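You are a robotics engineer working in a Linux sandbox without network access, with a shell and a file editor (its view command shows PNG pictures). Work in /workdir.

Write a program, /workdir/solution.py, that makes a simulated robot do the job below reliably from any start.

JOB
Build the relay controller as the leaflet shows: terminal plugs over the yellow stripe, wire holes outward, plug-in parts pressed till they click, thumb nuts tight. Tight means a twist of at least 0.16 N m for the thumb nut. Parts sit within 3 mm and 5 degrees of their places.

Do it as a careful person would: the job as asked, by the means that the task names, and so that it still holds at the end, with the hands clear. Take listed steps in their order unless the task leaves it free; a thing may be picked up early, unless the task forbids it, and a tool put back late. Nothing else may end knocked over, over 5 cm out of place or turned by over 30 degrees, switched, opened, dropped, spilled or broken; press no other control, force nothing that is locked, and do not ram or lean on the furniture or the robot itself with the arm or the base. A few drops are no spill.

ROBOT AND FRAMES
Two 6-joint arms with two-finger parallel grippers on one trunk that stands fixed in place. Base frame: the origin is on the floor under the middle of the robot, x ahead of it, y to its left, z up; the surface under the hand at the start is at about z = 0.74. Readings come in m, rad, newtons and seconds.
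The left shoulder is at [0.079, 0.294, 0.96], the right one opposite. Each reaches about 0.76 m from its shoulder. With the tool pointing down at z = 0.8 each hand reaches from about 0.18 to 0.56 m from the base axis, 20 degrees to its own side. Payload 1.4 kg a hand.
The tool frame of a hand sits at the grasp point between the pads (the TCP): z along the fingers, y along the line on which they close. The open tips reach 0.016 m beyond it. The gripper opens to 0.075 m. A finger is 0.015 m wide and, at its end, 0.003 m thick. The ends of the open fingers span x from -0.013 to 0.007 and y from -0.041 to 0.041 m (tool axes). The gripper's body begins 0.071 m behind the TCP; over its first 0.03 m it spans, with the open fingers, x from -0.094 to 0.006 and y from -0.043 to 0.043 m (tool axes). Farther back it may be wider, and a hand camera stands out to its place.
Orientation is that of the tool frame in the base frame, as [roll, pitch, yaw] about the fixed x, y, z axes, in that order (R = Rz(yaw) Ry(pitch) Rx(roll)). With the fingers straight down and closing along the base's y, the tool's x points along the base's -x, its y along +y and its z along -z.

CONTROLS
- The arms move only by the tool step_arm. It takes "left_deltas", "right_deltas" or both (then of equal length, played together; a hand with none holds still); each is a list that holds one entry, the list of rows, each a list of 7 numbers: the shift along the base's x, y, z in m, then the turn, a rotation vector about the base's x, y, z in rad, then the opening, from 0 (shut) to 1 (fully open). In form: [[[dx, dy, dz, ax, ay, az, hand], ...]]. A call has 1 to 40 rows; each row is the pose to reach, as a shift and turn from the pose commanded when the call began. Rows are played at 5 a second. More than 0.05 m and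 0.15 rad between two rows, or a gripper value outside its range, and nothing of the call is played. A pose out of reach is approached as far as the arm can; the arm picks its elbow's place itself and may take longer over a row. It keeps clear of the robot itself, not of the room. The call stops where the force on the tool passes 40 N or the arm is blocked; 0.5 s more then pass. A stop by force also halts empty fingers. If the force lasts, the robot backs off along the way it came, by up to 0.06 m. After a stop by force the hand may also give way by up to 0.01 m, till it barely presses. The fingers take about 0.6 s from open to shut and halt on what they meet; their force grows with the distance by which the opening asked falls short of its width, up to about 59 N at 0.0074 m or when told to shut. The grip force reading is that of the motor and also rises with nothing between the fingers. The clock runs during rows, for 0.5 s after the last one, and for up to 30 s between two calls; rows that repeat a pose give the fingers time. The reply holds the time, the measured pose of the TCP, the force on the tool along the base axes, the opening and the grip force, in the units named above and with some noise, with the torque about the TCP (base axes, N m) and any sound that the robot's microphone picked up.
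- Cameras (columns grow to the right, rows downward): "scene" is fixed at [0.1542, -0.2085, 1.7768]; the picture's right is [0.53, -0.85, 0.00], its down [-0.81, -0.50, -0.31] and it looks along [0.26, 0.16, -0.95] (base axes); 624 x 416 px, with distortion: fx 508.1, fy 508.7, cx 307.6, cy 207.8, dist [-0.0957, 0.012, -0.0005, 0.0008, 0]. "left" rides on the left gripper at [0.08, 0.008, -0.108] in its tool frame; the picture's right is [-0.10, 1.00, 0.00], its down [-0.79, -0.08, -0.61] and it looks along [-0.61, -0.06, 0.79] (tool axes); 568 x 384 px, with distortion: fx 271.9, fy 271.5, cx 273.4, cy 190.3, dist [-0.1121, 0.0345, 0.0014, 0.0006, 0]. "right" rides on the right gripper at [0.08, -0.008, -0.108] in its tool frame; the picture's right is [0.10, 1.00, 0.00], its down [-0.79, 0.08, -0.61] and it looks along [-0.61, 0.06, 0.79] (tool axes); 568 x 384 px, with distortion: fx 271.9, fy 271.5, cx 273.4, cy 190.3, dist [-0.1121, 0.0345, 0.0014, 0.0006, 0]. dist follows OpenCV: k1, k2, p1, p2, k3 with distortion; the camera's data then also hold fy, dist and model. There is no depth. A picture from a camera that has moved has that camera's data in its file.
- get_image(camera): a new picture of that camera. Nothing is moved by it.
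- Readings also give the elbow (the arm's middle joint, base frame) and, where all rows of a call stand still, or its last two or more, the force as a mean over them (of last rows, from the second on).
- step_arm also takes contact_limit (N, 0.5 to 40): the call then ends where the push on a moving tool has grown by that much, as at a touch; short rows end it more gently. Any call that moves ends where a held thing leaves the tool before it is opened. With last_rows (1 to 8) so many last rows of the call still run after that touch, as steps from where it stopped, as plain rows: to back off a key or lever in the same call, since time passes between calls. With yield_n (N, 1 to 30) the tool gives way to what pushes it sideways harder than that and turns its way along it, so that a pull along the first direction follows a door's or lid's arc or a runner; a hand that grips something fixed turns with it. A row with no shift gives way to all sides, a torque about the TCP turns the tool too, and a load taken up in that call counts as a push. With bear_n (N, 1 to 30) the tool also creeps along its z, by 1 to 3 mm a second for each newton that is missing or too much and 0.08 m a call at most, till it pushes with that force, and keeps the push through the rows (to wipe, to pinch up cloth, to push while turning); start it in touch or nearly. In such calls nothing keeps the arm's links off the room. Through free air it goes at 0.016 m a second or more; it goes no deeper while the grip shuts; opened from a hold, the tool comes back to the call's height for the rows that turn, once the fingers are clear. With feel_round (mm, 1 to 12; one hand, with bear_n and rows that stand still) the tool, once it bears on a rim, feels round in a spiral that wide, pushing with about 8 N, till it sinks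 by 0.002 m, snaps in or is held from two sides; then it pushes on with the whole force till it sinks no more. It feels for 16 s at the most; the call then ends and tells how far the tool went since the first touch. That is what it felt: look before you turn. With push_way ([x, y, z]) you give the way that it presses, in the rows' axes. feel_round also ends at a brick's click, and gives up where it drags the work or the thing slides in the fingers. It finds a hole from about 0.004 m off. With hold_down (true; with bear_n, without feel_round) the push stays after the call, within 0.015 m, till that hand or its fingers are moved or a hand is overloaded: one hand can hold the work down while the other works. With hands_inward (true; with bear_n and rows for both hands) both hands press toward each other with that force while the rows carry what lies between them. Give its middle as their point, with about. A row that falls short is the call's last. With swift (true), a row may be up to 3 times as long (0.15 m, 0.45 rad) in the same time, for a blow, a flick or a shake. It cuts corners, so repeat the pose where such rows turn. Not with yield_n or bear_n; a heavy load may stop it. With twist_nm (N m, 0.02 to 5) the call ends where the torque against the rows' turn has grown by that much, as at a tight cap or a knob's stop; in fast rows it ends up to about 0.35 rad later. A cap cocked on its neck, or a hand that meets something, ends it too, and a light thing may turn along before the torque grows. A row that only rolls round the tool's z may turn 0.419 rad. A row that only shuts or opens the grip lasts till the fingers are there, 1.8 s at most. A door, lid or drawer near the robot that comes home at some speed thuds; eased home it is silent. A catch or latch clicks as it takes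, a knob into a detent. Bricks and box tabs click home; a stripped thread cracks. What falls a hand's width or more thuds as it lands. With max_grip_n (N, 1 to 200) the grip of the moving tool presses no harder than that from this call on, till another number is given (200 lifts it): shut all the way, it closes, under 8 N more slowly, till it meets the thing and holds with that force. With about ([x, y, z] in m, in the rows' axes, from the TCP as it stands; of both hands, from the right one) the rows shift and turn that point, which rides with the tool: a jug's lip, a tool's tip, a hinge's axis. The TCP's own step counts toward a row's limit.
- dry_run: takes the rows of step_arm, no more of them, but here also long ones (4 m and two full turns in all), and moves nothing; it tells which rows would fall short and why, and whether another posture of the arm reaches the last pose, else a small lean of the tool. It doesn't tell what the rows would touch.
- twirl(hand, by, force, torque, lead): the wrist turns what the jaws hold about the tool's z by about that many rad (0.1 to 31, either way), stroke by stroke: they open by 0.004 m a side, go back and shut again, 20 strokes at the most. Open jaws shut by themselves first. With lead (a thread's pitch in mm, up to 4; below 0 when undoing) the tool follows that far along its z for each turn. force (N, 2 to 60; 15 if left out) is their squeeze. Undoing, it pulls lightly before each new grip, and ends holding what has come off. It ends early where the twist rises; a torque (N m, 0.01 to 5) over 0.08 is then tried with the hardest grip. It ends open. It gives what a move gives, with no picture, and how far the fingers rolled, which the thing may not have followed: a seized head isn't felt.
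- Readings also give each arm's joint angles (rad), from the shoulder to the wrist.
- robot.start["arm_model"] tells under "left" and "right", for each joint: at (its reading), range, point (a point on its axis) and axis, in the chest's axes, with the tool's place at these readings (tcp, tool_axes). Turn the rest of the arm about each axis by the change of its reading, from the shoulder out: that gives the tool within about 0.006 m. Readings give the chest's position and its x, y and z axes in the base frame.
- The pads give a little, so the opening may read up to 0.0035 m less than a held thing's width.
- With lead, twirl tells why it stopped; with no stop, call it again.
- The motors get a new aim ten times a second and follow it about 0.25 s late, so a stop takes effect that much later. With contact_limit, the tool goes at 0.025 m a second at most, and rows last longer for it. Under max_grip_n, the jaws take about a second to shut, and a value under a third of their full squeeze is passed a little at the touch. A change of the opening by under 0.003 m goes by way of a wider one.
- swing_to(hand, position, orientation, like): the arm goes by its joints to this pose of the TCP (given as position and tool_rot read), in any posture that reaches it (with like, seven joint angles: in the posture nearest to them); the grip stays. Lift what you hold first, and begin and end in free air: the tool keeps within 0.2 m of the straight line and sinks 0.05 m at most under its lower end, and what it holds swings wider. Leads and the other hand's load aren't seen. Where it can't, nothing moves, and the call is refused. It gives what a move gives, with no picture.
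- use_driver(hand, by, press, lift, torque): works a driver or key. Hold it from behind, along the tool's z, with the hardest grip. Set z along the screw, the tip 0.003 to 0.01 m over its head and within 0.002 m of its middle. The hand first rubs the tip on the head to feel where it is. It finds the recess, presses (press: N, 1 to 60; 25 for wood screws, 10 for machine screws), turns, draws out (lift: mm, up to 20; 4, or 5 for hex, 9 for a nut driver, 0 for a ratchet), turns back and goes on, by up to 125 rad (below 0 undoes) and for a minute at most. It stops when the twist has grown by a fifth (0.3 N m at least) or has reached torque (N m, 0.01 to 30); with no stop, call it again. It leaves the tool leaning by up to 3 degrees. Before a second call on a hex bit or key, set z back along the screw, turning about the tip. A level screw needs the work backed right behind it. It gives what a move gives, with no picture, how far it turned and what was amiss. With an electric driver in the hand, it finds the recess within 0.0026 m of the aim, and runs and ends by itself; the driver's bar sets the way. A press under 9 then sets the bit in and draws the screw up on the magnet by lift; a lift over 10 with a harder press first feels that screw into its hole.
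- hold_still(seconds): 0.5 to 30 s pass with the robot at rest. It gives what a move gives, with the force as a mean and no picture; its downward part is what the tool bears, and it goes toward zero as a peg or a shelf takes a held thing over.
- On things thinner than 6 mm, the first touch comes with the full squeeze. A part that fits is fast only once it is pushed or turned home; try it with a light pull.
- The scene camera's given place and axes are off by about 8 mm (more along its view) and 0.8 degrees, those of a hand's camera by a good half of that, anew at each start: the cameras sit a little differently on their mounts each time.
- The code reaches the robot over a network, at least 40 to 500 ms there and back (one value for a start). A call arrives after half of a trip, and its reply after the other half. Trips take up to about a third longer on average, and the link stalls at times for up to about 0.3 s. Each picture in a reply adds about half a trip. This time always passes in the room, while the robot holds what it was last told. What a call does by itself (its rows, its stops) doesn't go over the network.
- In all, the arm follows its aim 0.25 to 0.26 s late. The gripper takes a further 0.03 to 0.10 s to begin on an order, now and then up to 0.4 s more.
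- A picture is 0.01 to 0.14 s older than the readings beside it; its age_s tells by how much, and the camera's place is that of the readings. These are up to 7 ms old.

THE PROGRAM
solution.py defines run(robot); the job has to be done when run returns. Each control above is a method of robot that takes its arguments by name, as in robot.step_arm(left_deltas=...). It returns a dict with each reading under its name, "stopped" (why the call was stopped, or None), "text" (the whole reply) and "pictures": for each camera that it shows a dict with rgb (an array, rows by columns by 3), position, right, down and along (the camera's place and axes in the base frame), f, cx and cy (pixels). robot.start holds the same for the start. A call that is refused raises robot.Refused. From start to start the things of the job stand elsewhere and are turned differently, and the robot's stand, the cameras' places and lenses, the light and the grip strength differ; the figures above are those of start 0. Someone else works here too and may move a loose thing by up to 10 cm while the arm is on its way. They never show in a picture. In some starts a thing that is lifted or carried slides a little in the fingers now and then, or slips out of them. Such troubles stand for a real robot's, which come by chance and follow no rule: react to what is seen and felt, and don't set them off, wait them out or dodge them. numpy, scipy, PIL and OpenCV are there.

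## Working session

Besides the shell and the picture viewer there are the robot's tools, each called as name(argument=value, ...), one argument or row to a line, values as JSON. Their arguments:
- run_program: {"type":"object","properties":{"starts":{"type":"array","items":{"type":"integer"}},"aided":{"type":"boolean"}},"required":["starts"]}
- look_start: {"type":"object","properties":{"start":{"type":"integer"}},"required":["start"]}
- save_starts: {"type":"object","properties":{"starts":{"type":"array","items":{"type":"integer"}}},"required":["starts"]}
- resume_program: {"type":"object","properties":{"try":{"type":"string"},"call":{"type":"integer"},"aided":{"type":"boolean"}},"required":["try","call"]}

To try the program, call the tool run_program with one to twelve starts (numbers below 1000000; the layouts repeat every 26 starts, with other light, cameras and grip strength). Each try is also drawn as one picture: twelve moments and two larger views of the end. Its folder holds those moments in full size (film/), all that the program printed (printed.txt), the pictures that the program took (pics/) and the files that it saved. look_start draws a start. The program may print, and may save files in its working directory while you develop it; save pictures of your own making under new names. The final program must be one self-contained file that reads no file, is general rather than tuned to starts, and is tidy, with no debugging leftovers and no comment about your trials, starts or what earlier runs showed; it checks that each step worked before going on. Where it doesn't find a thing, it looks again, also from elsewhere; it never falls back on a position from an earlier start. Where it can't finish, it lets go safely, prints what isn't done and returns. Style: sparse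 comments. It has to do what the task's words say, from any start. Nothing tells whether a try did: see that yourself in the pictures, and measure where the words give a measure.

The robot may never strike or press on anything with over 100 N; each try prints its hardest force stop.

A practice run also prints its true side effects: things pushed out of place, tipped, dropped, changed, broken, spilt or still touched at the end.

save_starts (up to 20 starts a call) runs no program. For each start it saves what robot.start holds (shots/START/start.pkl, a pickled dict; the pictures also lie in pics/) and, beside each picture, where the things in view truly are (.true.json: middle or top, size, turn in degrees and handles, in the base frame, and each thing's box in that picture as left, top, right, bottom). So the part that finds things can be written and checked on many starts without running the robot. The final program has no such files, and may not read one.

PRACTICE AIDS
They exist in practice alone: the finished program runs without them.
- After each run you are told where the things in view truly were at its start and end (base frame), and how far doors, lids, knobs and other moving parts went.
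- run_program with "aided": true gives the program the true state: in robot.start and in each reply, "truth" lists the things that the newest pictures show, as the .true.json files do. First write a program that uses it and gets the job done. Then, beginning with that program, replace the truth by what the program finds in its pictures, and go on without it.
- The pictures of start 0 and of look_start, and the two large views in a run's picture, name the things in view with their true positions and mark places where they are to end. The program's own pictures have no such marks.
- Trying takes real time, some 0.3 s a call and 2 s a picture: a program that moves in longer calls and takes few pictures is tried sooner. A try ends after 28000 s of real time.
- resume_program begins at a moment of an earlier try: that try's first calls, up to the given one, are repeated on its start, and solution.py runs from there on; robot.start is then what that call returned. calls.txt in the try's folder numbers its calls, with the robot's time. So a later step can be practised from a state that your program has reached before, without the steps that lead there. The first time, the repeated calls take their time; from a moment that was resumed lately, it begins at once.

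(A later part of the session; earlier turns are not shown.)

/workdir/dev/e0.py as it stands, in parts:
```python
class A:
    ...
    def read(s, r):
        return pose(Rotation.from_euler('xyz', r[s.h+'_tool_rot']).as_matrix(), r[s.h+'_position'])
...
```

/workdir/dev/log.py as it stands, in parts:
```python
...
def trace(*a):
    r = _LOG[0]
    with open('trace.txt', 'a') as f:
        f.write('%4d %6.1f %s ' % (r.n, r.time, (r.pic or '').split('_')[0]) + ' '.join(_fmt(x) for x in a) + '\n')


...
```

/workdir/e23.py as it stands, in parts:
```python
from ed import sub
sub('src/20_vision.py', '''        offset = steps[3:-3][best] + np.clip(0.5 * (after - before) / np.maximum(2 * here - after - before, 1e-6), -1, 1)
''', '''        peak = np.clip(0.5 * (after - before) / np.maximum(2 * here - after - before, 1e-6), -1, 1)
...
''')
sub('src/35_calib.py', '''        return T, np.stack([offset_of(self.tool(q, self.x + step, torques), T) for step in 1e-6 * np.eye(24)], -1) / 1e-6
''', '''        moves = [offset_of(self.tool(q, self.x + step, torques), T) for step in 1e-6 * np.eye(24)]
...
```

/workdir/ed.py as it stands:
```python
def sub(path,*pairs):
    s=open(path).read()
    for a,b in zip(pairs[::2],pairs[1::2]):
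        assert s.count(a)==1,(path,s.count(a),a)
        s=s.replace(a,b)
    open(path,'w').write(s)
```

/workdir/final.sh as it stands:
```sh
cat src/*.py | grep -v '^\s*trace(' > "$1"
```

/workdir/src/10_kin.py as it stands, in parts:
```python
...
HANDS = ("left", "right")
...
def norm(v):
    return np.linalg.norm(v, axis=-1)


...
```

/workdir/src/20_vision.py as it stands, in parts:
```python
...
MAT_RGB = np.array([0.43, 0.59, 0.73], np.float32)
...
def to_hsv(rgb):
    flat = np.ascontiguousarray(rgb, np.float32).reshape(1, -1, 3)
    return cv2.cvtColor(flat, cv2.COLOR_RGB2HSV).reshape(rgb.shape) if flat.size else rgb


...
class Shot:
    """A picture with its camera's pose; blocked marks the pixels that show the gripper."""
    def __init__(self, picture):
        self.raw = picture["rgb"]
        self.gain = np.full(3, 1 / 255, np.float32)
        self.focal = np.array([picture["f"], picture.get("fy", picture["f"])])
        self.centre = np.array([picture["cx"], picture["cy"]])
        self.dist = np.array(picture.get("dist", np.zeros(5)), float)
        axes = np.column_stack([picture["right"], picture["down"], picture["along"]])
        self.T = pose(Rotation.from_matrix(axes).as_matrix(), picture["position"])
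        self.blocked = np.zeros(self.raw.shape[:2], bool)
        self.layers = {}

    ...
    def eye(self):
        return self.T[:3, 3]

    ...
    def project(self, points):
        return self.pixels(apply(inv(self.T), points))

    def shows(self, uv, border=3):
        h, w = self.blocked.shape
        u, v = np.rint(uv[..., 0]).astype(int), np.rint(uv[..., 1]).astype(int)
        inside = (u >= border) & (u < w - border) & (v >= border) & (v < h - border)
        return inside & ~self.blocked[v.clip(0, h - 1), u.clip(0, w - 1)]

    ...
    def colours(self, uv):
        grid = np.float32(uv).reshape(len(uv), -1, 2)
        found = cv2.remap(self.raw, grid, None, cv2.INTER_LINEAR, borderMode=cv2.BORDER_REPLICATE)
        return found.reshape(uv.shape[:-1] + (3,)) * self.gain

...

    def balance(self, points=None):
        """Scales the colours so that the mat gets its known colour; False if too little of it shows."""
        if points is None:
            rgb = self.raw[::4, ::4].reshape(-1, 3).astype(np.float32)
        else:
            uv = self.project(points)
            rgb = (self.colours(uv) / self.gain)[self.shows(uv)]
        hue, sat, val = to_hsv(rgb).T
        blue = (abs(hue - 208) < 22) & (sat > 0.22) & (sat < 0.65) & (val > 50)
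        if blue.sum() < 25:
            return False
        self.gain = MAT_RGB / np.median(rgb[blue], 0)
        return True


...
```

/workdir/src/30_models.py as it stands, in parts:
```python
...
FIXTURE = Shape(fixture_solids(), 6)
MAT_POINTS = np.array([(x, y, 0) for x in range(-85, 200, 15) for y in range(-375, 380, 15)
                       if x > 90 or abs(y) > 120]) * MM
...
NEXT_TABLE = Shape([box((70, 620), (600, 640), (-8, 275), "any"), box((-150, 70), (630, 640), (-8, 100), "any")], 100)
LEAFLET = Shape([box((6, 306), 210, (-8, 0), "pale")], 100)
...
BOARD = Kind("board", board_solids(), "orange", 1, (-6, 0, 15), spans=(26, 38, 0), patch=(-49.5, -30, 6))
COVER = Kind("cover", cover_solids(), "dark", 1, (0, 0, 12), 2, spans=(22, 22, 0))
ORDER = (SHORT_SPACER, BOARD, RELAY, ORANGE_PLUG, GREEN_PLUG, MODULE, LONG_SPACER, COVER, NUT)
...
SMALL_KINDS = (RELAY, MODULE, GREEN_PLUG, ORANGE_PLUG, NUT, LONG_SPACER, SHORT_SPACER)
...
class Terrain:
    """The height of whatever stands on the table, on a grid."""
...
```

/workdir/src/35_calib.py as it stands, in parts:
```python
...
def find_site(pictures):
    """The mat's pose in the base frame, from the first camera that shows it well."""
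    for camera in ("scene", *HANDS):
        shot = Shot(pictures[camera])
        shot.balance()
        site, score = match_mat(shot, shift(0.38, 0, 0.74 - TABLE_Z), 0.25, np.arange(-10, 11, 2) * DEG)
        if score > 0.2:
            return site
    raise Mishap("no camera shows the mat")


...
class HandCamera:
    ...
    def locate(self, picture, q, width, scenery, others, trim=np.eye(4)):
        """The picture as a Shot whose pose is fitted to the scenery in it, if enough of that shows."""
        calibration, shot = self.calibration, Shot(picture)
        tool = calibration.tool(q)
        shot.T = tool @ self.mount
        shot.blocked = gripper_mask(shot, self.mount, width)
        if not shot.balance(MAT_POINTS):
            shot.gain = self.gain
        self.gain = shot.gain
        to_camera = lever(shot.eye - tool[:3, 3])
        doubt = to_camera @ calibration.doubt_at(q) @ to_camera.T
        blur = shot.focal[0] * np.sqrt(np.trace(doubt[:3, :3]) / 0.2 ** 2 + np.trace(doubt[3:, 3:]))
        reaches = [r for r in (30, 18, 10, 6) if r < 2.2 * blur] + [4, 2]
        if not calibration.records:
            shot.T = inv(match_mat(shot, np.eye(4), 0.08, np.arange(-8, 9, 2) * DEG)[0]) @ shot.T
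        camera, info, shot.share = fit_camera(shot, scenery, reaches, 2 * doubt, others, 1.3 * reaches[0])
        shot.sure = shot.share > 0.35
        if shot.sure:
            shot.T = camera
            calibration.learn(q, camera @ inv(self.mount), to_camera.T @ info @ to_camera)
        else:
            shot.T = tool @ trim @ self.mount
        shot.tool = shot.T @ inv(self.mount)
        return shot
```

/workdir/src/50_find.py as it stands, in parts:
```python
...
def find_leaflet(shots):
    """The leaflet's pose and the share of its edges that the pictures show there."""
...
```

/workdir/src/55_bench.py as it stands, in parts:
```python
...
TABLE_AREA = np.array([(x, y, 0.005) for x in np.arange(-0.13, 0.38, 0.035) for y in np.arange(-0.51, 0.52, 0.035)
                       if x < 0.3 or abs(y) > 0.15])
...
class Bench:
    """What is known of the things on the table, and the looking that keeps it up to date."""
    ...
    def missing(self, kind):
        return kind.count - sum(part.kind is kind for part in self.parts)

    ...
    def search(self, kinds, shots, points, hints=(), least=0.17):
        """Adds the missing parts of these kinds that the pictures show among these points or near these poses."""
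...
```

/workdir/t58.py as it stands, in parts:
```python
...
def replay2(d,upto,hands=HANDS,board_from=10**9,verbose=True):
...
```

```bash
cd /workdir; cat > t67.py <<'E'
exec(open('dev/lib.py').read())
import json,sys,os
def white(raw):
    rgb=raw[::4,::4].reshape(-1,3).astype(np.float32)
    rgb=rgb[rgb.max(1)<250]
    return np.median(rgb[rgb[:,0]>=np.percentile(rgb[:,0],85)],0)
def mat(raw,w):
    rgb=raw[::4,::4].reshape(-1,3).astype(np.float32)
    h,s,v=to_hsv(rgb*0.7/w).T
    b=(abs(h-208)<22)&(s>0.22)&(s<0.65)&(v>0.22)
    return np.median(rgb[b],0),b.mean()
rows=[]
for d in sorted(glob.glob('runs/02[0-6]_start*')+glob.glob('runs/01[5-9]_start*')+glob.glob('shots/30*')):
    for c in ('scene','left','right'):
        f=f'{d}/pics/000_{c}.png'
        if not os.path.exists(f): continue
        raw=cv2.imread(f)[:,:,::-1]; w=white(raw); m,fr=mat(raw,w)
        rows.append((to_hsv((m*0.7/w)[None].astype(np.float32))[0],d,c,round(fr,2),w/w[1],w[1]))
rows.sort(key=lambda r:r[0][1])
for r in rows[:8]+rows[-5:]: print(r[0].round(2),*r[1:4],r[4].round(2))
H=np.array([np.r_[r[0],r[3],r[4],r[5]] for r in rows]); print(len(rows));print(np.percentile(H,[0,1,5,50,95,99,100],axis=0).round(2))
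rows.sort(key=lambda r:r[4][0]/r[4][2])
for r in rows[:5]+rows[-8:]: print(r[0].round(2),*r[1:4],r[4].round(2))
for d,c in (('runs/026_start1051','right'),('runs/026_start1059','left')):
    fs=sorted(glob.glob(d+f'/pics/*_{c}.png'),key=lambda f:int(os.path.basename(f).split('_')[0]))
    for f in fs[::max(1,len(fs)//10)]:
        raw=cv2.imread(f)[:,:,::-1]; m,fr=mat(raw,white(cv2.imread(fs[0])[:,:,::-1])); print(f[-16:],m,(m/m[1]).round(2),round(fr,2))
E
python3 t67.py
```

```text
[206.6    0.3    0.62] runs/019_start133 right 0.1 [0.96 1.   1.04]
[207.06   0.3    0.69] runs/019_start150 right 0.1 [1.01 1.   0.98]
[206.4    0.3    0.64] runs/020_start170 right 0.15 [1.04 1.   0.99]
[206.43   0.3    0.62] runs/026_start1047 right 0.18 [0.99 1.   1.  ]
[207.81   0.31   0.61] runs/023_start1032 scene 0.15 [0.99 1.   1.02]
[206.72   0.31   0.63] shots/3017 right 0.13 [0.98 1.   1.02]
[207.57   0.31   0.68] runs/020_start170 scene 0.06 [1.02 1.   0.99]
[206.91   0.31   0.63] runs/023_start1029 right 0.19 [1.01 1.   0.94]
[209.45   0.39   0.58] runs/022_start1010 scene 0.09 [1.03 1.   0.95]
[208.87   0.39   0.55] shots/3001 scene 0.09 [0.94 1.   0.99]
[214.6    0.39   0.56] runs/026_start1057 scene 0.07 [1.02 1.   0.97]
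[205.83   0.39   0.66] runs/023_start1031 scene 0.03 [1.08 1.   1.02]
[209.3    0.39   0.56] runs/015_start24 right 0.31 [0.98 1.   0.95]
318
[[204.15   0.3    0.46   0.03   0.86   1.     0.88 127.  ]
 [204.98   0.3    0.51   0.05   0.94   1.     0.9  132.34]
 [205.53   0.32   0.56   0.06   0.96   1.     0.94 143.  ]
 [207.32   0.35   0.62   0.14   1.01   1.     0.99 176.  ]
 [209.91   0.38   0.67   0.29   1.07   1.     1.04 208.  ]
 [210.78   0.39   0.69   0.31   1.11   1.     1.06 222.49]
 [214.6    0.39   0.71   0.34   1.23   1.     1.09 229.  ]]
[206.22   0.36   0.6 ] runs/020_start157 left 0.21 [0.86 1.   1.09]
[205.94   0.34   0.64] runs/019_start132 scene 0.08 [0.88 1.   1.06]
[207.91   0.35   0.61] runs/020_start164 right 0.18 [0.92 1.   1.05]
[206.61   0.32   0.64] runs/015_start18 right 0.12 [0.94 1.   1.08]
[206.52   0.32   0.66] shots/3008 right 0.13 [0.94 1.   1.06]
[208.51   0.37   0.59] runs/021_start195 right 0.28 [1.07 1.   0.92]
[206.41   0.37   0.62] shots/3007 scene 0.06 [1.11 1.   0.95]
[208.5    0.36   0.58] runs/021_start202 left 0.07 [1.1  1.   0.93]
[207.32   0.36   0.56] runs/019_start151 right 0.31 [1.12 1.   0.95]
[209.27   0.37   0.53] runs/020_start175 left 0.08 [1.07 1.   0.9 ]
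[208.91   0.36   0.55] runs/015_start20 left 0.07 [1.08 1.   0.9 ]
[209.79   0.37   0.59] runs/021_start195 left 0.1 [1.08 1.   0.9 ]
[208.89   0.34   0.63] runs/026_start1051 right 0.15 [1.23 1.   0.88]
cs/000_right.png [112. 115. 121.] [0.97 1.   1.05] 0.15
cs/441_right.png [117. 120. 126.] [0.98 1.   1.05] 0.26
cs/765_right.png [117. 120. 126.] [0.98 1.   1.05] 0.27
s/1080_right.png [112. 115. 121.] [0.97 1.   1.05] 0.14
s/1397_right.png [115. 119. 124.] [0.97 1.   1.04] 0.08
s/1731_right.png [102. 104. 110.] [0.98 1.   1.06] 0.32
s/2000_right.png [112. 115. 120.] [0.97 1.   1.04] 0.22
s/2328_right.png [117. 120. 126.] [0.98 1.   1.05] 0.22
s/2637_right.png [107. 110. 116.] [0.97 1.   1.05] 0.07
s/2927_right.png [113. 117. 122.] [0.97 1.   1.04] 0.07
s/3259_right.png [105. 108. 113.] [0.97 1.   1.05] 0.24
ics/000_left.png [124. 148. 164.] [0.84 1.   1.11] 0.08
ics/033_left.png [125. 149. 166.] [0.84 1.   1.11] 0.19
ics/268_left.png [121. 144. 161.] [0.84 1.   1.12] 0.2
ics/365_left.png [122. 145. 162.] [0.84 1.   1.12] 0.4
ics/396_left.png [115. 136. 151.] [0.85 1.   1.11] 0.13
ics/487_left.png [104. 123. 139.] [0.85 1.   1.13] 0.19
ics/517_left.png [109. 130. 147.] [0.84 1.   1.13] 0.49
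ics/754_left.png [126. 149. 167.] [0.85 1.   1.12] 0.46
ics/818_left.png [112. 133. 150.] [0.84 1.   1.13] 0.35
ics/853_left.png [120. 145. 163.] [0.83 1.   1.12] 0.17
cs/1006_left.png [132. 157. 176.] [0.84 1.   1.12] 0.26
```

```bash
cd /workdir; python3 - <<'E'
from ed import sub
sub('src/20_vision.py','''    def balance(self, points=None):
        """Scales the colours so that the mat gets its known colour; False if too little of it shows."""
        if points is None:
            rgb = self.raw[::4, ::4].reshape(-1, 3).astype(np.float32)
        else:
            uv = self.project(points)
            rgb = (self.colours(uv) / self.gain)[self.shows(uv)]
        hue, sat, val = to_hsv(rgb).T
        blue = (abs(hue - 208) < 22) & (sat > 0.22) & (sat < 0.65) & (val > 50)
        if blue.sum() < 25:
            return False
        self.gain = MAT_RGB / np.median(rgb[blue], 0)
        return True
''','''    def neutral_gain(self):
        """The gain that undoes the camera's colour cast; in a wide view, what is brightest in red is grey."""
        rgb = self.raw[::4, ::4].reshape(-1, 3)
        pale = np.median(rgb[rgb[:, 0] >= np.percentile(rgb[:, 0], 85)], 0)
        return np.float32(0.7 / np.maximum(pale, 1))

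    def balance(self, neutral, points=None):
        """Scales the colours so that the mat gets its known colour; False if too little of it shows."""
        self.gain = neutral
        if points is None:
            rgb = self.raw[::4, ::4].reshape(-1, 3) * neutral
        else:
            uv = self.project(points)
            rgb = self.colours(uv)[self.shows(uv)]
        hue, sat, val = to_hsv(rgb).T
        blue = (abs(hue - 208) < 22) & (sat > 0.22) & (sat < 0.65) & (val > 0.2)
        if blue.sum() < 25:
            return False
        self.gain = neutral * MAT_RGB / np.median(rgb[blue], 0)
        return True
''')
sub('src/35_calib.py','''        shot = Shot(pictures[camera])
        shot.balance()
''','''        shot = Shot(pictures[camera])
        shot.balance(shot.neutral_gain())
''')
sub('src/35_calib.py','''        self.gain = np.full(3, 1 / 255, np.float32)

    def find_mount(self, picture):
        """Finds how the camera sits on the hand from a picture of the open fingers."""
        shot = Shot(picture)
        shot.balance()
''','''        self.gain = self.neutral = np.full(3, 1 / 255, np.float32)

    def find_mount(self, picture):
        """Finds the camera's colour cast and how it sits on the hand, from a wide view with open fingers."""
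        shot = Shot(picture)
        self.neutral = shot.neutral_gain()
        shot.balance(self.neutral)
        self.gain = shot.gain
''')
sub('src/35_calib.py','shot.balance(MAT_POINTS)','shot.balance(self.neutral, MAT_POINTS)')
E
grep -n "\.raw\|find_mount\|find_site" src/*.py; (time python3 t58.py 026_start1051 330 right 99999) 2>&1 | cut -c1-150 | head -40
```

```text
src/20_vision.py:234:        self.raw = picture["rgb"]
src/20_vision.py:241:        self.blocked = np.zeros(self.raw.shape[:2], bool)
src/20_vision.py:306:        found = cv2.remap(self.raw, grid, None, cv2.INTER_LINEAR, borderMode=cv2.BORDER_REPLICATE)
src/20_vision.py:310:        return to_hsv(cv2.GaussianBlur(self.raw, (0, 0), 0.6) * self.gain)
src/20_vision.py:314:        rgb = self.raw[::4, ::4].reshape(-1, 3)
src/20_vision.py:322:            rgb = self.raw[::4, ::4].reshape(-1, 3) * neutral
src/35_calib.py:26:def find_site(pictures):
src/35_calib.py:128:    def find_mount(self, picture):
src/40_arm.py:25:        self.camera.find_mount(picture)
src/55_bench.py:45:        site = find_site(robot.start["pictures"])
0 right w75 share 0.59 <-38.3 -421.2 241.3 | -177.6 2.0 178.4> innov [  7.1 -21.7   1.8  -1.9  -3.1  -1.4] sd [22.9 23.4 12.9] L
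40 right w75 share 0.68 <98.5 -391.5 202.2 | -177.4 2.0 -143.5> innov [ 0.   2.7  0.6 -0.  -0.1 -0.1] sd [2.3 3.8 4.7] L
43 right w75 share 0.73 <149.4 -312.8 125.7 | -176.9 -0.4 -102.5> innov [-1.9 -0.7 -0.2 -0.2  0.  -0. ] sd [1.9 2.  1.7] L
46 right w75 share 0.56 <130.0 -482.7 126.3 | -177.0 -1.2 -94.4> innov [ 1.   2.8 -0.7  0.4 -0.1  0.1] sd [2.5 1.7 1.5] L
50 right w75 share 0.74 <129.2 -481.6 205.3 | -176.9 -1.5 -94.3> innov [ 0.3  0.  -0.  -0.2 -0.1  0. ] sd [1.6 1.4 1.2] L
53 right w75 share 0.75 <100.3 -314.6 204.7 | -175.9 -21.0 -73.5> innov [-0.3 -1.3 -0.2 -0.1 -0.1 -0. ] sd [1.3 1.7 1.6] L
57 right w75 share 0.77 <-25.3 -214.4 200.3 | -178.7 3.5 -170.3> innov [ 1.2  0.4  0.  -0.3 -0.1 -0. ] sd [1.4 1.3 1.1] L
60 right w75 share 0.72 <186.0 -212.9 209.2 | 179.7 27.9 178.3> innov [-1.1  2.5  0.2  0.2 -0.   0.3] sd [1.5 1.6 1.4] L
63 right w75 share 0.76 <-12.5 -137.7 199.7 | 178.1 2.9 140.4> innov [ 0.8  0.3  0.  -0.1 -0.1 -0.1] sd [1.  1.2 0.8] L
67 right w75 share 0.68 <184.1 -213.0 128.8 | -175.8 -21.5 -62.9> innov [-1.4  1.  -1.   0.1  0.   0.1] sd [1.  1.4 1.2] L
71 right w75 share 0.71 <181.5 -214.3 205.5 | -176.2 -21.8 -62.6> innov [ 0.4 -1.  -0.1 -0.  -0.1 -0.1] sd [1.1 1.3 1.1] L
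96 right w75 share 0.54 <187.5 -214.5 209.9 | 177.6 28.0 147.6> innov [ 0.2  0.3  0.1  0.  -0.1  0. ] sd [0.9 1.5 1. ] L
100 right w75 share 0.71 <184.8 -214.3 209.8 | -175.8 -21.9 -62.8> innov [ 0.  -0.6  0.2  0.  -0.1 -0.1] sd [0.9 1.3 0.9] 
104 right w75 share 0.69 <179.0 -497.9 128.9 | -176.8 -1.7 -94.4> innov [ 0.2  0.7  0.2 -0.1 -0.1  0.1] sd [0.8 1.2 1.1] L
107 right w75 share 0.76 <99.0 -393.3 205.0 | -176.3 0.3 -113.6> innov [ 0.  -1.4 -0.1 -0.1  0.  -0.2] sd [0.7 1.  0.7] L
110 right w75 share 0.73 <89.5 -240.1 206.4 | -176.7 1.6 -121.1> innov [-0.   0.1 -0.   0.  -0.  -0. ] sd [0.7 1.  0.7] L
114 right w75 share 0.75 <89.3 -240.6 202.8 | -179.1 3.1 178.8> innov [-0.7  1.6  0.1  0.   0.   0.3] sd [0.7 1.  0.7] L
117 right w75 share 0.42 <91.5 -243.5 202.4 | 177.6 2.3 118.9> innov [-0.4  1.1 -0.3  0.   0.   0.2] sd [0.8 1.1 0.7] L
120 right w75 share 0.72 <103.2 -320.5 123.6 | 177.3 -19.0 79.0> innov [-0.9  1.4  0.2  0.1 -0.   0.2] sd [1.1 1.2 0.8] L
124 right w75 share 0.58 <84.0 -464.4 125.4 | -176.7 -1.0 -94.3> innov [ 0.4  2.   0.1  0.1 -0.1  0.2] sd [0.9 1.  0.7] L
259 right w75 share 0.75 <152.7 -313.0 207.0 | -178.1 27.5 -161.5> innov [ 0.5 -0.7 -0.  -0.1 -0.1 -0. ] sd [0.8 1.1 0.9] L
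262 right w75 share 0.70 <99.6 -389.6 203.6 | -177.2 2.1 -143.0> innov [ 0.1  1.5  0.   0.  -0.   0.2] sd [0.6 1.  0.6] 
265 right w75 share 0.62 <149.7 -398.2 127.8 | -176.9 -1.6 -83.5> innov [-0.  -0.   0.1  0.  -0.  -0.1] sd [0.7 1.1 0.7] L
268 right w75 share 0.70 <131.7 -482.5 127.2 | -176.7 -1.4 -94.5> innov [ 0.3  1.2  0.   0.  -0.   0.1] sd [0.8 1.1 0.8] 
271 right w75 share 0.76 <-25.6 -212.2 199.1 | -179.6 3.3 -170.1> innov [ 0.2 -0.4 -0.1  0.1  0.  -0.1] sd [0.7 0.8 0.6] 
274 right w75 share 0.64 <104.5 -317.0 202.9 | 179.1 3.1 137.9> innov [-0.   1.2 -0.1  0.   0.   0.2] sd [0.7 1.  0.6] L
277 right w75 share 0.69 <64.8 -171.9 201.3 | 177.8 2.2 129.9> innov [ 0.1 -0.6 -0.7 -0.1 -0.1 -0. ] sd [0.7 1.  0.6] L
281 right w75 share 0.53 <104.2 -319.5 201.7 | 177.9 2.2 107.2> innov [-0.   0.4  0.1  0.  -0.   0. ] sd [0.7 1.  0.6] L
284 right w75 share 0.53 <91.5 -244.9 202.9 | 177.0 0.8 88.8> innov [ 0.2 -0.8 -0.  -0.  -0.  -0.1] sd [0.7 1.  0.6] L
287 right w75 share 0.69 <43.3 -255.9 200.6 | 179.1 3.3 148.6> innov [ 0.2 -0.3 -0.3  0.   0.  -0.1] sd [0.6 0.9 0.6] L
290 right w75 share 0.67 <100.9 -314.1 203.8 | -176.7 1.8 -132.2> innov [-0.1  1.1  0.1 -0.  -0.1  0.2] sd [0.6 1.  0.6] L
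293 right w75 share 0.76 <130.4 -481.1 207.6 | -176.8 -1.6 -94.4> innov [ 0.4  0.9 -0.1 -0.1 -0.   0.2] sd [0.7 1.1 0.8] 
296 right w75 share 0.71 <130.9 -480.5 128.2 | -176.4 -1.4 -93.9> innov [ 0.6  1.2  0.3  0.  -0.1  0.1] sd [0.8 1.1 0.8] 

real	0m3.439s
user	0m3.298s
sys	0m0.192s
```

```bash
cd /workdir; cat dev/x_leaf.py; cat t55.py; cat src/55_bench.py | head -150
```

```text
def build(bench):
    shots = bench.survey(LEAFLET_AREA, 4)
    print([int(s.sees(LEAFLET_AREA).sum()) for s in shots], _fmt(bench.leaflets[0][1]), *map(_fmt, find_leaflet(shots)))
    for kind in ORDER:
        plan = Plan(bench, kind, open_goals(bench, kind))
        print(kind.name, [round(float(plan.taking(p).cost), 1) for p in bench.loose(kind)], end='; ')


_place = Bench.place_leaflet


def _place2(self, shots):
    more = self.survey(LEAFLET_AREA, 4)
    print([int(s.sees(LEAFLET_AREA).sum()) for s in more], *map(_fmt, find_leaflet(more)))
    _place(self, shots)


Bench.place_leaflet = _place2
import cv2,glob,sys,json,numpy as np,os
exec(open('t54.py').read().split('\n')[1])
def proj(j,P):
    R=np.array([j['right'],j['down'],j['along']]); l=(P-j['position'])@R.T
    xy=l[:,:2]/np.maximum(l[:,2:],1e-3); r2=np.minimum((xy**2).sum(1,keepdims=True),4)
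    return xy*(1+r2*(j['dist'][0]+r2*j['dist'][1]))*j['f']+[j['cx'],j['cy']]
rows=[]
for d in sorted(glob.glob('runs/'+sys.argv[1]))[int(sys.argv[2]):int(sys.argv[3])]:
    s=int(d.split('start')[1]); x,y=SITE[s%26]
    P=np.array([[x+a*.0525,y+b*.08,.815] for a in(1,-1) for b in (1,-1)])
    fs=sorted(glob.glob(d+'/pics/*.json'),key=lambda f:int(os.path.basename(f).split('_')[0]))
    fs=[f for f in fs if 'true' not in f]
    def score(f):
        uv=proj(json.load(open(f)),P); return np.minimum(np.minimum(uv,[568,270]-uv).min(1),25).clip(-60).sum()
    tiles=[cv2.resize(cv2.imread(sorted(glob.glob(d+'/film/11_*'))[0]),(614,384))]
    for f in (max(fs[-45:-12],key=score),max(fs[-3:],key=score)):
        im=cv2.imread(f[:-4]+'png'); im=np.uint8(255*(im/255)**.75); cv2.putText(im,os.path.basename(f)[:-5],(5,20),0,.6,(0,255,255),2); tiles.append(im)
    cv2.putText(tiles[0],str(s),(5,22),0,.8,(0,255,255),2); rows.append(np.hstack(tiles))
cv2.imwrite(sys.argv[4],np.vstack(rows))


# ---------------------------------------------------------------- keeping track of the table

TABLE_AREA = np.array([(x, y, 0.005) for x in np.arange(-0.13, 0.38, 0.035) for y in np.arange(-0.51, 0.52, 0.035)
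                       if x < 0.3 or abs(y) > 0.15])


class Outlooks:
    """The postures from which an arm can look over the table."""

    def __init__(self, arm, terrain):
        bearing, out, z, roll, tilt = (a.ravel() for a in np.meshgrid(
            np.arange(-70, 41, 11) * DEG * SIDE[arm.hand], np.arange(0.24, 0.62, 0.05), (0.083, 0.12, 0.2),
            np.arange(-105, 106, 30) * DEG, np.array([-20, 0, 25]) * DEG))
        T = tool_pose(np.zeros(3), bearing + roll, tilt)
        T[:, :2, 3] = np.c_[out * np.cos(bearing), out * np.sin(bearing)] + shoulder(arm.hand)[:2]
        T = inv(arm.calibration.site) @ T
        T[:, 2, 3] = z
        T = T[arm.strain(T) < 1.2]
        self.tools = T[terrain.clearance(T, gripper_probes(FULL_OPENING)[::7], 0.03) > 0.03]
        self.cameras = self.tools @ arm.camera.mount
        self.frame = Shot(arm.robot.start["pictures"][arm.hand])
        self.frame.blocked = ndimage.maximum_filter(gripper_mask(self.frame, arm.camera.mount, FULL_OPENING), 31)

    def quality(self, points):
        out = np.zeros((len(self.tools), len(points)), np.float32)
        for k, point in enumerate(points):
            ray = point - self.cameras[:, :3, 3]
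            uv = self.frame.pixels(np.einsum("ni,nij->nj", ray, self.cameras[:, :3, :3]))
            out[:, k] = (self.frame.shows(uv, 18 if len(points) > 1 else 45)
                         * np.interp(norm(ray), (0.15, 0.33, 0.65), (1, 0.7, 0))
                         * np.interp(-unit(ray)[:, 2], (0.4, 0.65, 0.85, 1), (0, 1, 1, 0.7)))
        return out

    def unhidden(self, point, terrain):
        line = point + np.arange(0.015, 0.13, 0.006)[:, None, None] * unit(self.cameras[:, :3, 3] - point)
        return (line[..., 2] > terrain.height(line)).all(0)


class Bench:
    """What is known of the things on the table, and the looking that keeps it up to date."""

    def __init__(self, robot):
        site = find_site(robot.start["pictures"])
        self.arms = [Arm(robot, hand, site) for hand in HANDS]
        self.parts, self.terrains = [], {}
        self.turned, self.twists = np.zeros((2, len(STUDS)))
        self.busy = self.grip = self.lost = self.trouble = None
        self.whim, self.phantoms = np.random.default_rng(0), []
        self.fixture = (FIXTURE, np.eye(4))
        self.floor = Terrain([self.fixture, (NEXT_TABLE, np.eye(4))])
        self.leaflets = [(LEAFLET, shift(0.25, y, TABLE_Z) @ turn(1, -LEAFLET_SLOPE)) for y in (-0.07, 0.08)]
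        self.fixed = Terrain(self.leaflets, self.floor)
        for arm in self.arms:
            arm.camera.locate(robot.start["pictures"][arm.hand], arm.q, arm.width, [self.fixture], [])
            arm.travel(arm.rest, self.fixed)
        self.outlooks = [Outlooks(arm, self.fixed) for arm in self.arms]

    def things(self, but=None):
        return [(part.kind.shape, part.T) for part in self.parts if part is not but]

    def fitted(self, kind):
        return [part for part in self.parts if part.kind is kind and part.fitted]

    def loose(self, kind):
        return [part for part in self.parts if part.kind is kind and not part.fitted]

    def missing(self, kind):
        return kind.count - sum(part.kind is kind for part in self.parts)

    def terrain(self, but=None):
        key = b"".join(T.tobytes() for _, T in self.things(but))
        if key not in self.terrains:
            self.terrains = dict(list(self.terrains.items())[-1:] + [(key, Terrain(self.things(but), self.fixed))])
        return self.terrains[key]

    def ground(self, kind):
        """What a loose part of this kind may lie on."""
        ground = Terrain([(p.kind.shape, p.T) for p in self.parts if p.kind.large and not kind.large], self.floor)
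        ground.heights[:] = ndimage.grey_opening(ground.heights, 3)
        return ground

    def note(self, mishap):
        trace('MISHAP', mishap)
        self.trouble = str(mishap)
        for arm in self.arms:
            arm.adrift = True

    def park(self):
        if self.busy:
            self.busy.travel(self.busy.rest, self.terrain())
        self.busy = None

    def go(self, arm, q, opening=None):
        if arm is not self.busy:
            self.park()
            arm.adrift = True
        self.busy = arm
        arm.travel(q, self.terrain(), opening)

    def look(self, arm, held=()):
        """Takes a picture, and from it the tool's true pose."""
        scenery = [self.fixture] + [(BOARD.shape, part.T) for part in self.fitted(BOARD)]
        others = [thing for thing in self.things() if thing[1] is not scenery[-1][1]]
        shot = arm.camera.locate(arm.picture(), arm.q, arm.width, scenery, [*others, *held], arm.trim)
        arm.tool = shot.tool
        return shot

    def survey(self, points, count, earlier=(), part=None):
        """Pictures of these points from several sides; of all at once if they belong to one part."""
        quality = np.vstack([outlooks.quality(points) for outlooks in self.outlooks])
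        eyes = np.vstack([outlooks.cameras[:, :3, 3] for outlooks in self.outlooks])
        options = [(arm, T) for arm, outlooks in zip(self.arms, self.outlooks) for T in outlooks.tools]
        side = np.array([SIDE[arm.hand] for arm, _ in options])
        appeal = self.whim.uniform(0.85, 1, len(options))
        if part:
            quality = quality.mean(1, keepdims=True) ** 2
            unhidden = [outlooks.unhidden(points[0], self.terrain(part)) for outlooks in self.outlooks]
            appeal *= 0.1 + np.concatenate(unhidden)
            appeal *= 1 + 0.3 * side * (SIDE[self.busy.hand] if self.busy else 0)
        for shot in earlier:
            appeal *= np.minimum(norm(eyes - shot.eye) / 0.2, 1)
        need, chosen = np.ones(quality.shape[1]), []
        while len(chosen) < count and appeal.any():
            k = (quality @ need * appeal).argmax()
            appeal[k] = 0
            if self.terrain().clearance(options[k][1], gripper_probes(FULL_OPENING), 0.02) > 0.02:
                chosen.append(options[k])
                need *= 1 - 0.75 * quality[k]
                appeal *= np.minimum(norm(eyes - eyes[k]) / (0.2 if part else 0.08), 1)
        shots = []
        for arm in sorted(self.arms, key=lambda arm: arm is not self.busy):
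            postures = [arm.calibration.joints(T) for owner, T in chosen if owner is arm]
            while postures:
                try:
                    self.go(arm, postures.pop(np.argmin(norm(np.array(postures) - arm.q))), FULL_OPENING)
                    shots.append(self.look(arm))
                except Mishap as mishap:
                    self.note(mishap)
        return shots

    def search(self, kinds, shots, points, hints=(), least=0.17):
        """Adds the missing parts of these kinds that the pictures show among these points or near these poses."""
        if not shots:
            raise Mishap("the hands can't get to where they could look")
        low, high = points.min(0) - 0.02, points.max(0) + 0.02
        evidence = Evidence(shots, low, high, self.ground(kinds[0]), self.leaflets[0][1])
        for kind in filter(self.missing, kinds):
            known, ground, missing = [self.fixture, *self.things()], self.ground(kind), self.missing(kind)
```

```bash
cd /workdir; sed -n 150,260p src/55_bench.py; grep -l "cache/" t*.py; ls cache | head -30; grep -n "def build" -A42 src/70_job.py
```

```text
            known, ground, missing = [self.fixture, *self.things()], self.ground(kind), self.missing(kind)
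            fits = [refine(kind, shots, T, ground, neighbours(known, T[:3, 3])) for T in hints]
            fits = [(T, rating) for T, rating in fits if rating > 0.3]
            for place in evidence.places(kind, known)[:missing + 14]:
                if sum(rating > 0.5 for _, rating in fits) < missing:
                    T, rating = identify(kind, shots, place, ground, known + self.leaflets)
                    rating *= 0.4 if sunk(kind, T, ground) else 1
                    fits += [(T, rating)] if rating > least else []
                    known += [(kind.shape, T)] if rating > 0.4 else []
            fits.sort(key=lambda fit: -fit[1] * 0.5 ** sum(norm(fit[0][:3, 3] - at) < 0.02 for at in self.phantoms))
            for part in (Part(kind, T) for T, _ in fits):
                if self.missing(kind) and all(norm(part.centre - other.centre) > 0.011 for other in self.parts):
                    self.parts.append(part)

    def place_leaflet(self, shots):
        """Narrows the room that is left to the leaflet down to where it is seen to stand."""
        for count in (0, 4, 4):
            shots = shots + self.survey(LEAFLET_AREA, count)
            T, share = find_leaflet(shots)
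            trace('leaflet', T, share)
            if share > 0.35:
                self.leaflets = [(LEAFLET, T)]
                break
        self.fixed, self.terrains = Terrain(self.leaflets, self.floor), {}
        self.outlooks = [Outlooks(arm, self.fixed) for arm in self.arms]

    def take_stock(self):
        shots = self.survey(TABLE_AREA, 16)
        self.place_leaflet(shots)
        self.search((BOARD, COVER, *SMALL_KINDS), shots, TABLE_AREA)
        if any(map(self.missing, ORDER)):
            self.search((BOARD, COVER, *SMALL_KINDS), self.survey(TABLE_AREA, 16), TABLE_AREA)

    def inspect(self, part):
        """Looks closely at a part to bring its pose up to date; False if it is gone."""
        kind, shots, rating = part.kind, [], 0
        others = [self.fixture, *self.leaflets, *self.things(part)]
        for count in (2, 1, 1):
            place = apply(part.T, kind.patch)
            corners = apply(part.T, kind.shape.corners[:8 * kind.large:2])
            shots += self.survey(np.vstack([place, corners]), count, shots, part)
            if len(shots) < 2:
                continue
            T, rating = identify(kind, shots, place, self.ground(kind), others, [part.T])
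            trace("inspect", kind.name, len(shots), rating, certainty(kind, shots, T, others), T)
            if rating > 0.2:
                part.T = T
            if rating < 0.08 or (rating > 0.45 and certainty(kind, shots, T, others) > 0.12):
                break
        if rating <= 0.2:
            self.forget(part)
        return rating > 0.2

    def forget(self, part):
        """Gives a part up as lost, or as something else that was taken for it."""
        self.parts.remove(part)
        self.lost = part.centre
        self.phantoms.append(part.T[:3, 3])
t60.py
t61.py
t62.py
t63.py
022_start1009.pkl
022_start1010.pkl
022_start1011.pkl
022_start1012.pkl
022_start1013.pkl
022_start1014.pkl
022_start1015.pkl
022_start1016.pkl
022_start1017.pkl
022_start1018.pkl
022_start1019.pkl
022_start1020.pkl
023_start1021.pkl
023_start1022.pkl
023_start1023.pkl
023_start1024.pkl
023_start1025.pkl
023_start1026.pkl
023_start1027.pkl
023_start1028.pkl
023_start1029.pkl
023_start1030.pkl
023_start1031.pkl
023_start1032.pkl
462:def build(bench):
463-    """Fits the parts kind by kind, and doesn't build on over one that is missing."""
464-    patience = {kind: 10 * kind.count + 30 for kind in ORDER}
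465-    while True:
466-        kind = next((kind for kind in ORDER if open_goals(bench, kind)), None)
467-        if kind is None or not patience[kind]:
468-            return
469-        patience[kind] -= 1
470-        advance(bench, kind)
471-        if kind in (RELAY, MODULE, LONG_SPACER) and not open_goals(bench, kind):
472-            check_sockets(bench)
473-
474-
475-def run(robot):
476-    try:
477-        bench = Bench(robot)
478-    except Mishap as mishap:
479-        print(f"Not done: the whole job, as {mishap}")
480-        return
481-    try:
482-        bench.take_stock()
483-        trace('stock', len(bench.parts))
484-        build(bench)
485-    except Exception as trouble:
486-        bench.note(trouble)
487-    trace('end', len(bench.survey(np.array([[0, 0, 0.05]]), 2)) if not bench.grip else 0)
488-    withdraw(bench)
489-    missing = ", ".join(f"{len(open_goals(bench, kind))} x {kind.name}" for kind in ORDER if open_goals(bench, kind))
490-    print(f"Not done: {missing} (last trouble: {bench.trouble})" if missing else "The controller is built.")
```

```bash
cd /workdir; python3 t55.py '026*' 0 4 v/a.png; python3 t55.py '026*' 4 8 v/b.png; python3 t55.py '026*' 8 12 v/c.png; cat t59.py | head -40
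```

```text
import sys; _a=sys.argv[1:]
exec(open('t58.py').read().split("if __name__")[0])
import warnings; warnings.filterwarnings('ignore')
tiles=[]
for name in _a:
  for d in sorted(glob.glob('runs/'+name)):
    S=replay2(d,66,verbose=False); shots=[S[k] for k in sorted(S) if k>0][:16]
    T=find_leaflet(shots); near=nearest_shots(shots, np.array([0.32, 0.0, 0.04]), (), 5)
    r,s=LEAFLET_PRINT.score(near,T[None])
    print(d,int(d.split('start')[1])%26,fmt(T),len(near),r,s,r/s,flush=True)
    if len(_a)<3 and '*' not in name: tiles+=[draw(x,[(LEAFLET_OUT,T)],1) for x in near[:3]] if (LEAFLET_OUT:=Shape([box((7, 307), 210, (-8, 0), "pale"),box((24, 76), (-140, -62), level(0), "green"), box((35, 57), (68, 134), level(0), "green")], 8)) else []
if tiles: cv2.imwrite('v/a.png',tile(tiles,3))
```

```bash
cd /workdir; cat > t68.py <<'E'
# stress test: survey pictures with changed colour / light / sharpness -> camera lock and parts found
import sys; _a=sys.argv[1:]
exec(open('t58.py').read().split("if __name__")[0])
import warnings,time; warnings.filterwarnings('ignore')
cv2.setNumThreads(1)
_pic=pic; rng=np.random.default_rng(0)
def cast(*g): return lambda im: im*np.array(g)
MODS=dict(plain=lambda im:im, warm=cast(1.25,1,.8), cold=cast(.78,1,1.25), green=cast(.88,1.08,.88), dark=lambda im:im*.45+rng.normal(0,3,im.shape),
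  bright=lambda im:im*1.45, blur=lambda im:cv2.GaussianBlur(im,(0,0),1.3), grain=lambda im:im+rng.normal(0,10,im.shape), dull=lambda im:.75*im+.25*im.mean(2,keepdims=True))
def stock(d,mod):
    global pic
    def pic(f):
        j=_pic(f); j['rgb']=np.uint8(np.clip(MODS[mod](j['rgb'].astype(float)),0,255)); return j
    S=replay2(d,66,verbose=False); shots=[S[k] for k in sorted(S) if k>0][:16]
    b=Bench.__new__(Bench); b.parts=[]; b.phantoms=[]; b.fixture=(FIXTURE,np.eye(4)); b.floor=Terrain([b.fixture,(NEXT_TABLE,np.eye(4))])
    T,share=find_leaflet(shots); b.leaflets=[(LEAFLET,T)]
    b.search((BOARD,COVER,*SMALL_KINDS),shots,TABLE_AREA)
    return b,[np.median([s.share for s in shots if s.hand==h]) for h in HANDS],share
d='runs/'+_a[0]; ref=None
for mod in _a[1].split(','):
    t=time.time()
    try: b,sh,ls=stock(d,mod)
    except Exception as e: print(d,mod,'FAIL',repr(e)); continue
    ref=ref or b
    same=sum(any(p.kind is q.kind and norm(p.centre-q.centre)<.004 for q in ref.parts) for p in b.parts)
    print(d,mod,'share',np.round(sh,2),'leaf %.2f'%ls,'parts',len(b.parts),'same',same,'missing',[(k.name,b.missing(k)) for k in ORDER if b.missing(k)],'%.0fs'%(time.time()-t),flush=True)
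E
export OMP_NUM_THREADS=1 OPENBLAS_NUM_THREADS=1
(timeout 200 python3 t68.py 026_start1051 plain,dark,bright,blur,dull > v/s1.txt 2>&1 &  timeout 200 python3 t68.py 026_start1053 plain,warm,cold,green,bright,grain,dark > v/s2.txt 2>&1; wait); cat v/s1.txt v/s2.txt
```

```text
runs/026_start1051 plain share [0.6  0.73] leaf 0.63 parts 20 same 20 missing [] 17s
runs/026_start1051 dark share [0.58 0.72] leaf 0.60 parts 20 same 20 missing [] 17s
runs/026_start1051 bright share [0.57 0.63] leaf 0.53 parts 18 same 18 missing [('short spacer', 2)] 21s
runs/026_start1051 blur share [0.48 0.57] leaf 0.46 parts 20 same 20 missing [] 26s
runs/026_start1051 dull share [0.52 0.6 ] leaf 0.54 parts 20 same 20 missing [] 19s
runs/026_start1053 plain share [0.61 0.68] leaf 0.59 parts 20 same 20 missing [] 16s
runs/026_start1053 warm share [0.61 0.68] leaf 0.59 parts 20 same 20 missing [] 17s
runs/026_start1053 cold share [0.61 0.68] leaf 0.59 parts 20 same 20 missing [] 16s
runs/026_start1053 green share [0.61 0.68] leaf 0.59 parts 20 same 20 missing [] 16s
runs/026_start1053 bright share [0.6  0.68] leaf 0.58 parts 20 same 20 missing [] 15s
runs/026_start1053 grain share [0.58 0.63] leaf 0.56 parts 20 same 20 missing [] 16s
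runs/026_start1053 dark share [0.6  0.66] leaf 0.58 parts 20 same 20 missing [] 17s
```

View /workdir/v/a.png

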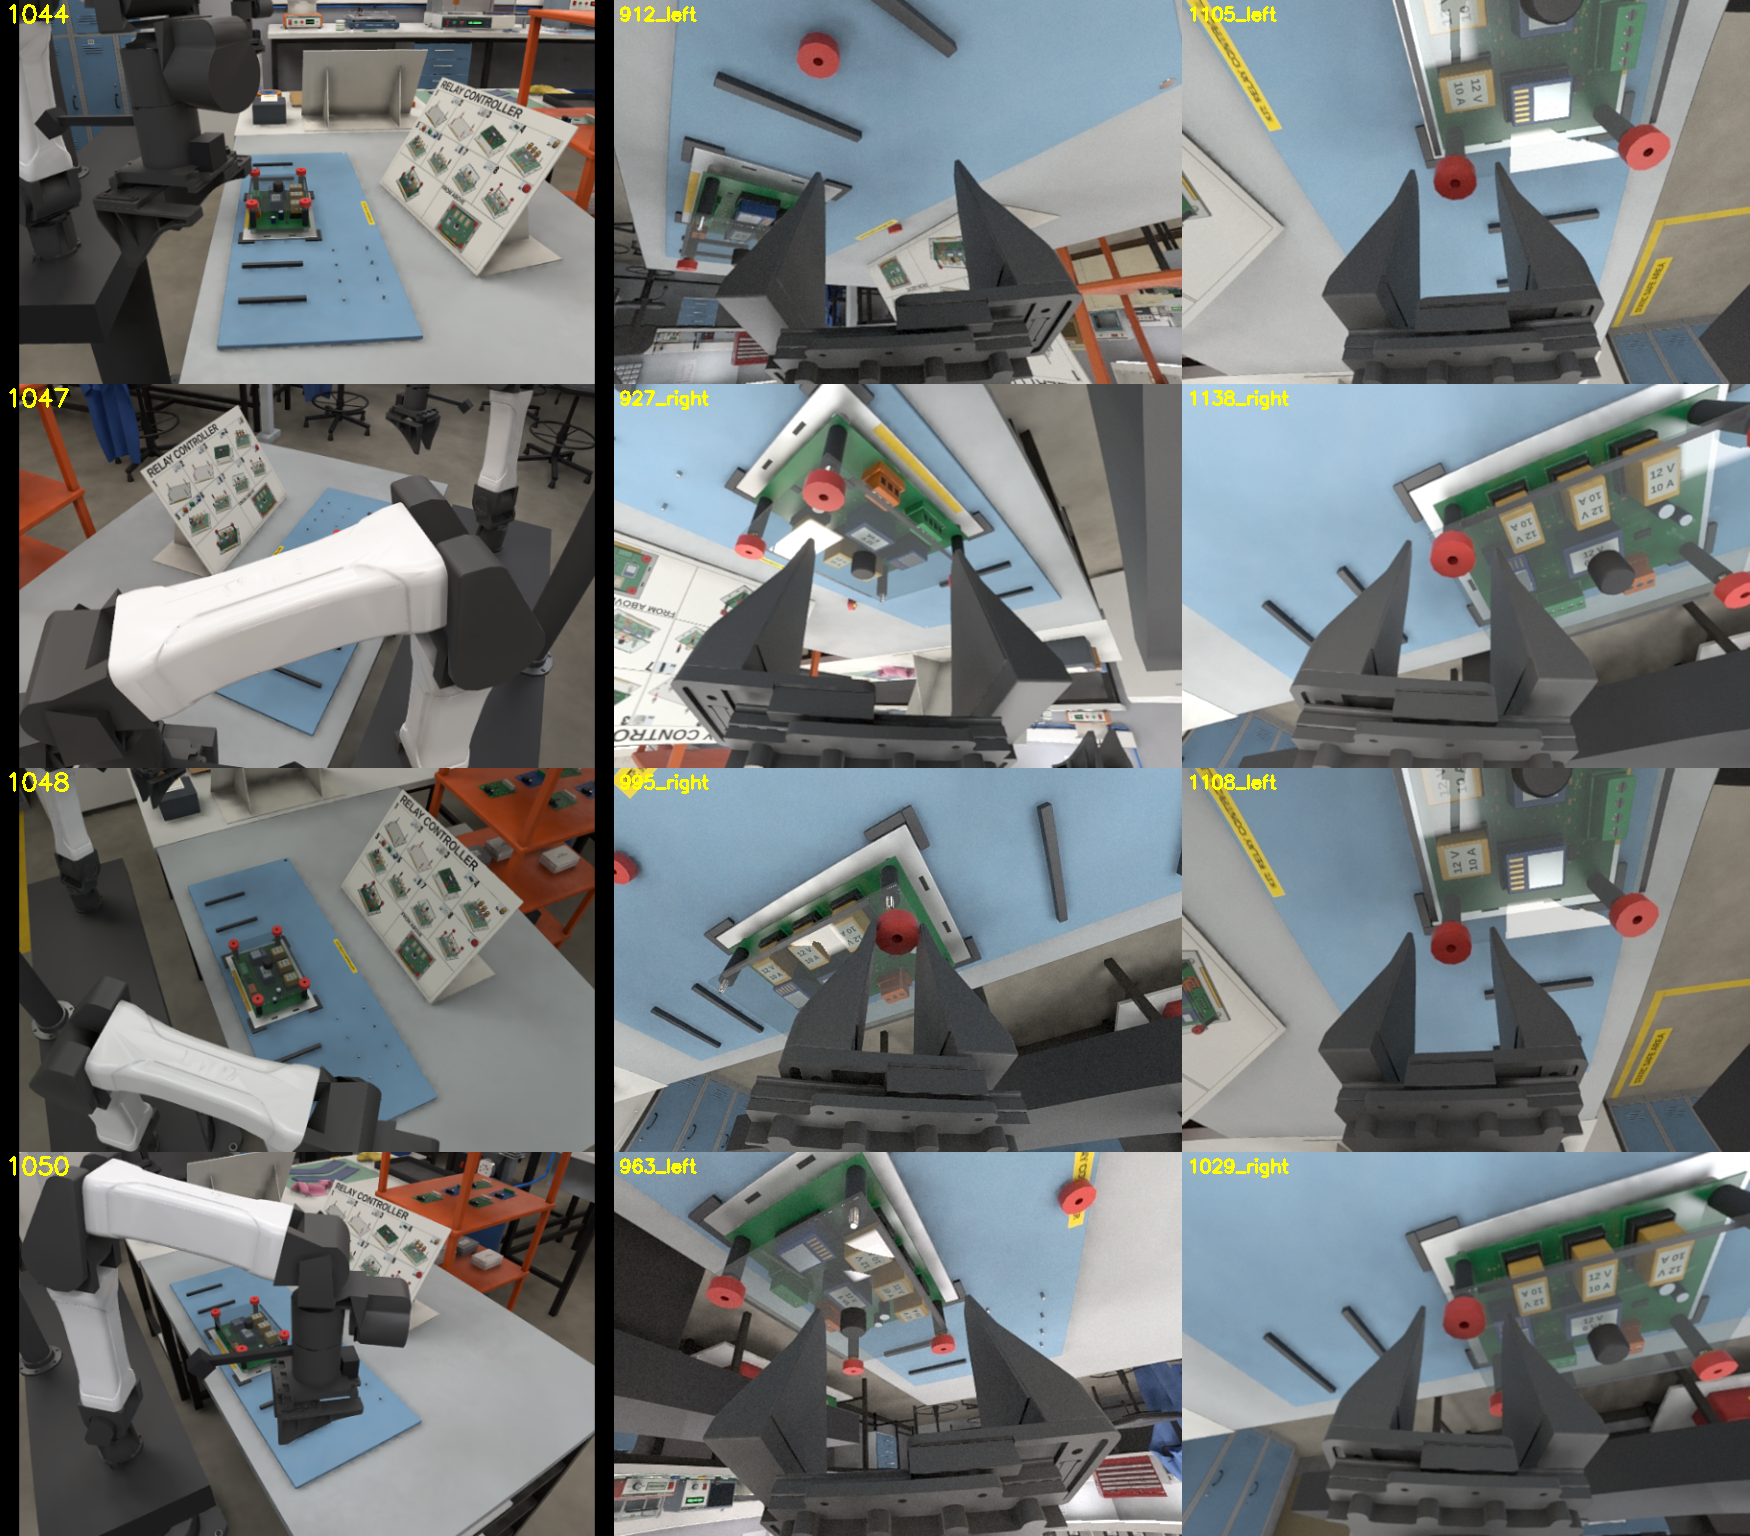

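```bash
cd /workdir; sh final.sh solution.py; python3 unused.py solution.py; awk 'length>120' solution.py | wc -l; grep -c "trace(" solution.py; python3 -c "import solution"; diff bak/final_026.py solution.py; cp solution.py bak/final_027.py; cp -r src bak/src_027
```

```text
unused top run
unused arg edges eye
undefined []
lines 2292 longest 120
0
1
476c476,482
<     def balance(self, points=None):
---
>     def neutral_gain(self):
>         """The gain that undoes the camera's colour cast; in a wide view, what is brightest in red is grey."""
>         rgb = self.raw[::4, ::4].reshape(-1, 3)
>         pale = np.median(rgb[rgb[:, 0] >= np.percentile(rgb[:, 0], 85)], 0)
>         return np.float32(0.7 / np.maximum(pale, 1))
> 
>     def balance(self, neutral, points=None):
477a484
>         self.gain = neutral
479c486
<             rgb = self.raw[::4, ::4].reshape(-1, 3).astype(np.float32)
---
>             rgb = self.raw[::4, ::4].reshape(-1, 3) * neutral
482c489
<             rgb = (self.colours(uv) / self.gain)[self.shows(uv)]
---
>             rgb = self.colours(uv)[self.shows(uv)]
484c491
<         blue = (abs(hue - 208) < 22) & (sat > 0.22) & (sat < 0.65) & (val > 50)
---
>         blue = (abs(hue - 208) < 22) & (sat > 0.22) & (sat < 0.65) & (val > 0.2)
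487c494
<         self.gain = MAT_RGB / np.median(rgb[blue], 0)
---
>         self.gain = neutral * MAT_RGB / np.median(rgb[blue], 0)
852c859
<         shot.balance()
---
>         shot.balance(shot.neutral_gain())
948c955
<         self.gain = np.full(3, 1 / 255, np.float32)
---
>         self.gain = self.neutral = np.full(3, 1 / 255, np.float32)
951c958
<         """Finds how the camera sits on the hand from a picture of the open fingers."""
---
>         """Finds the camera's colour cast and how it sits on the hand, from a wide view with open fingers."""
953c960,962
<         shot.balance()
---
>         self.neutral = shot.neutral_gain()
>         shot.balance(self.neutral)
>         self.gain = shot.gain
966c975
<         if not shot.balance(MAT_POINTS):
---
>         if not shot.balance(self.neutral, MAT_POINTS):
```

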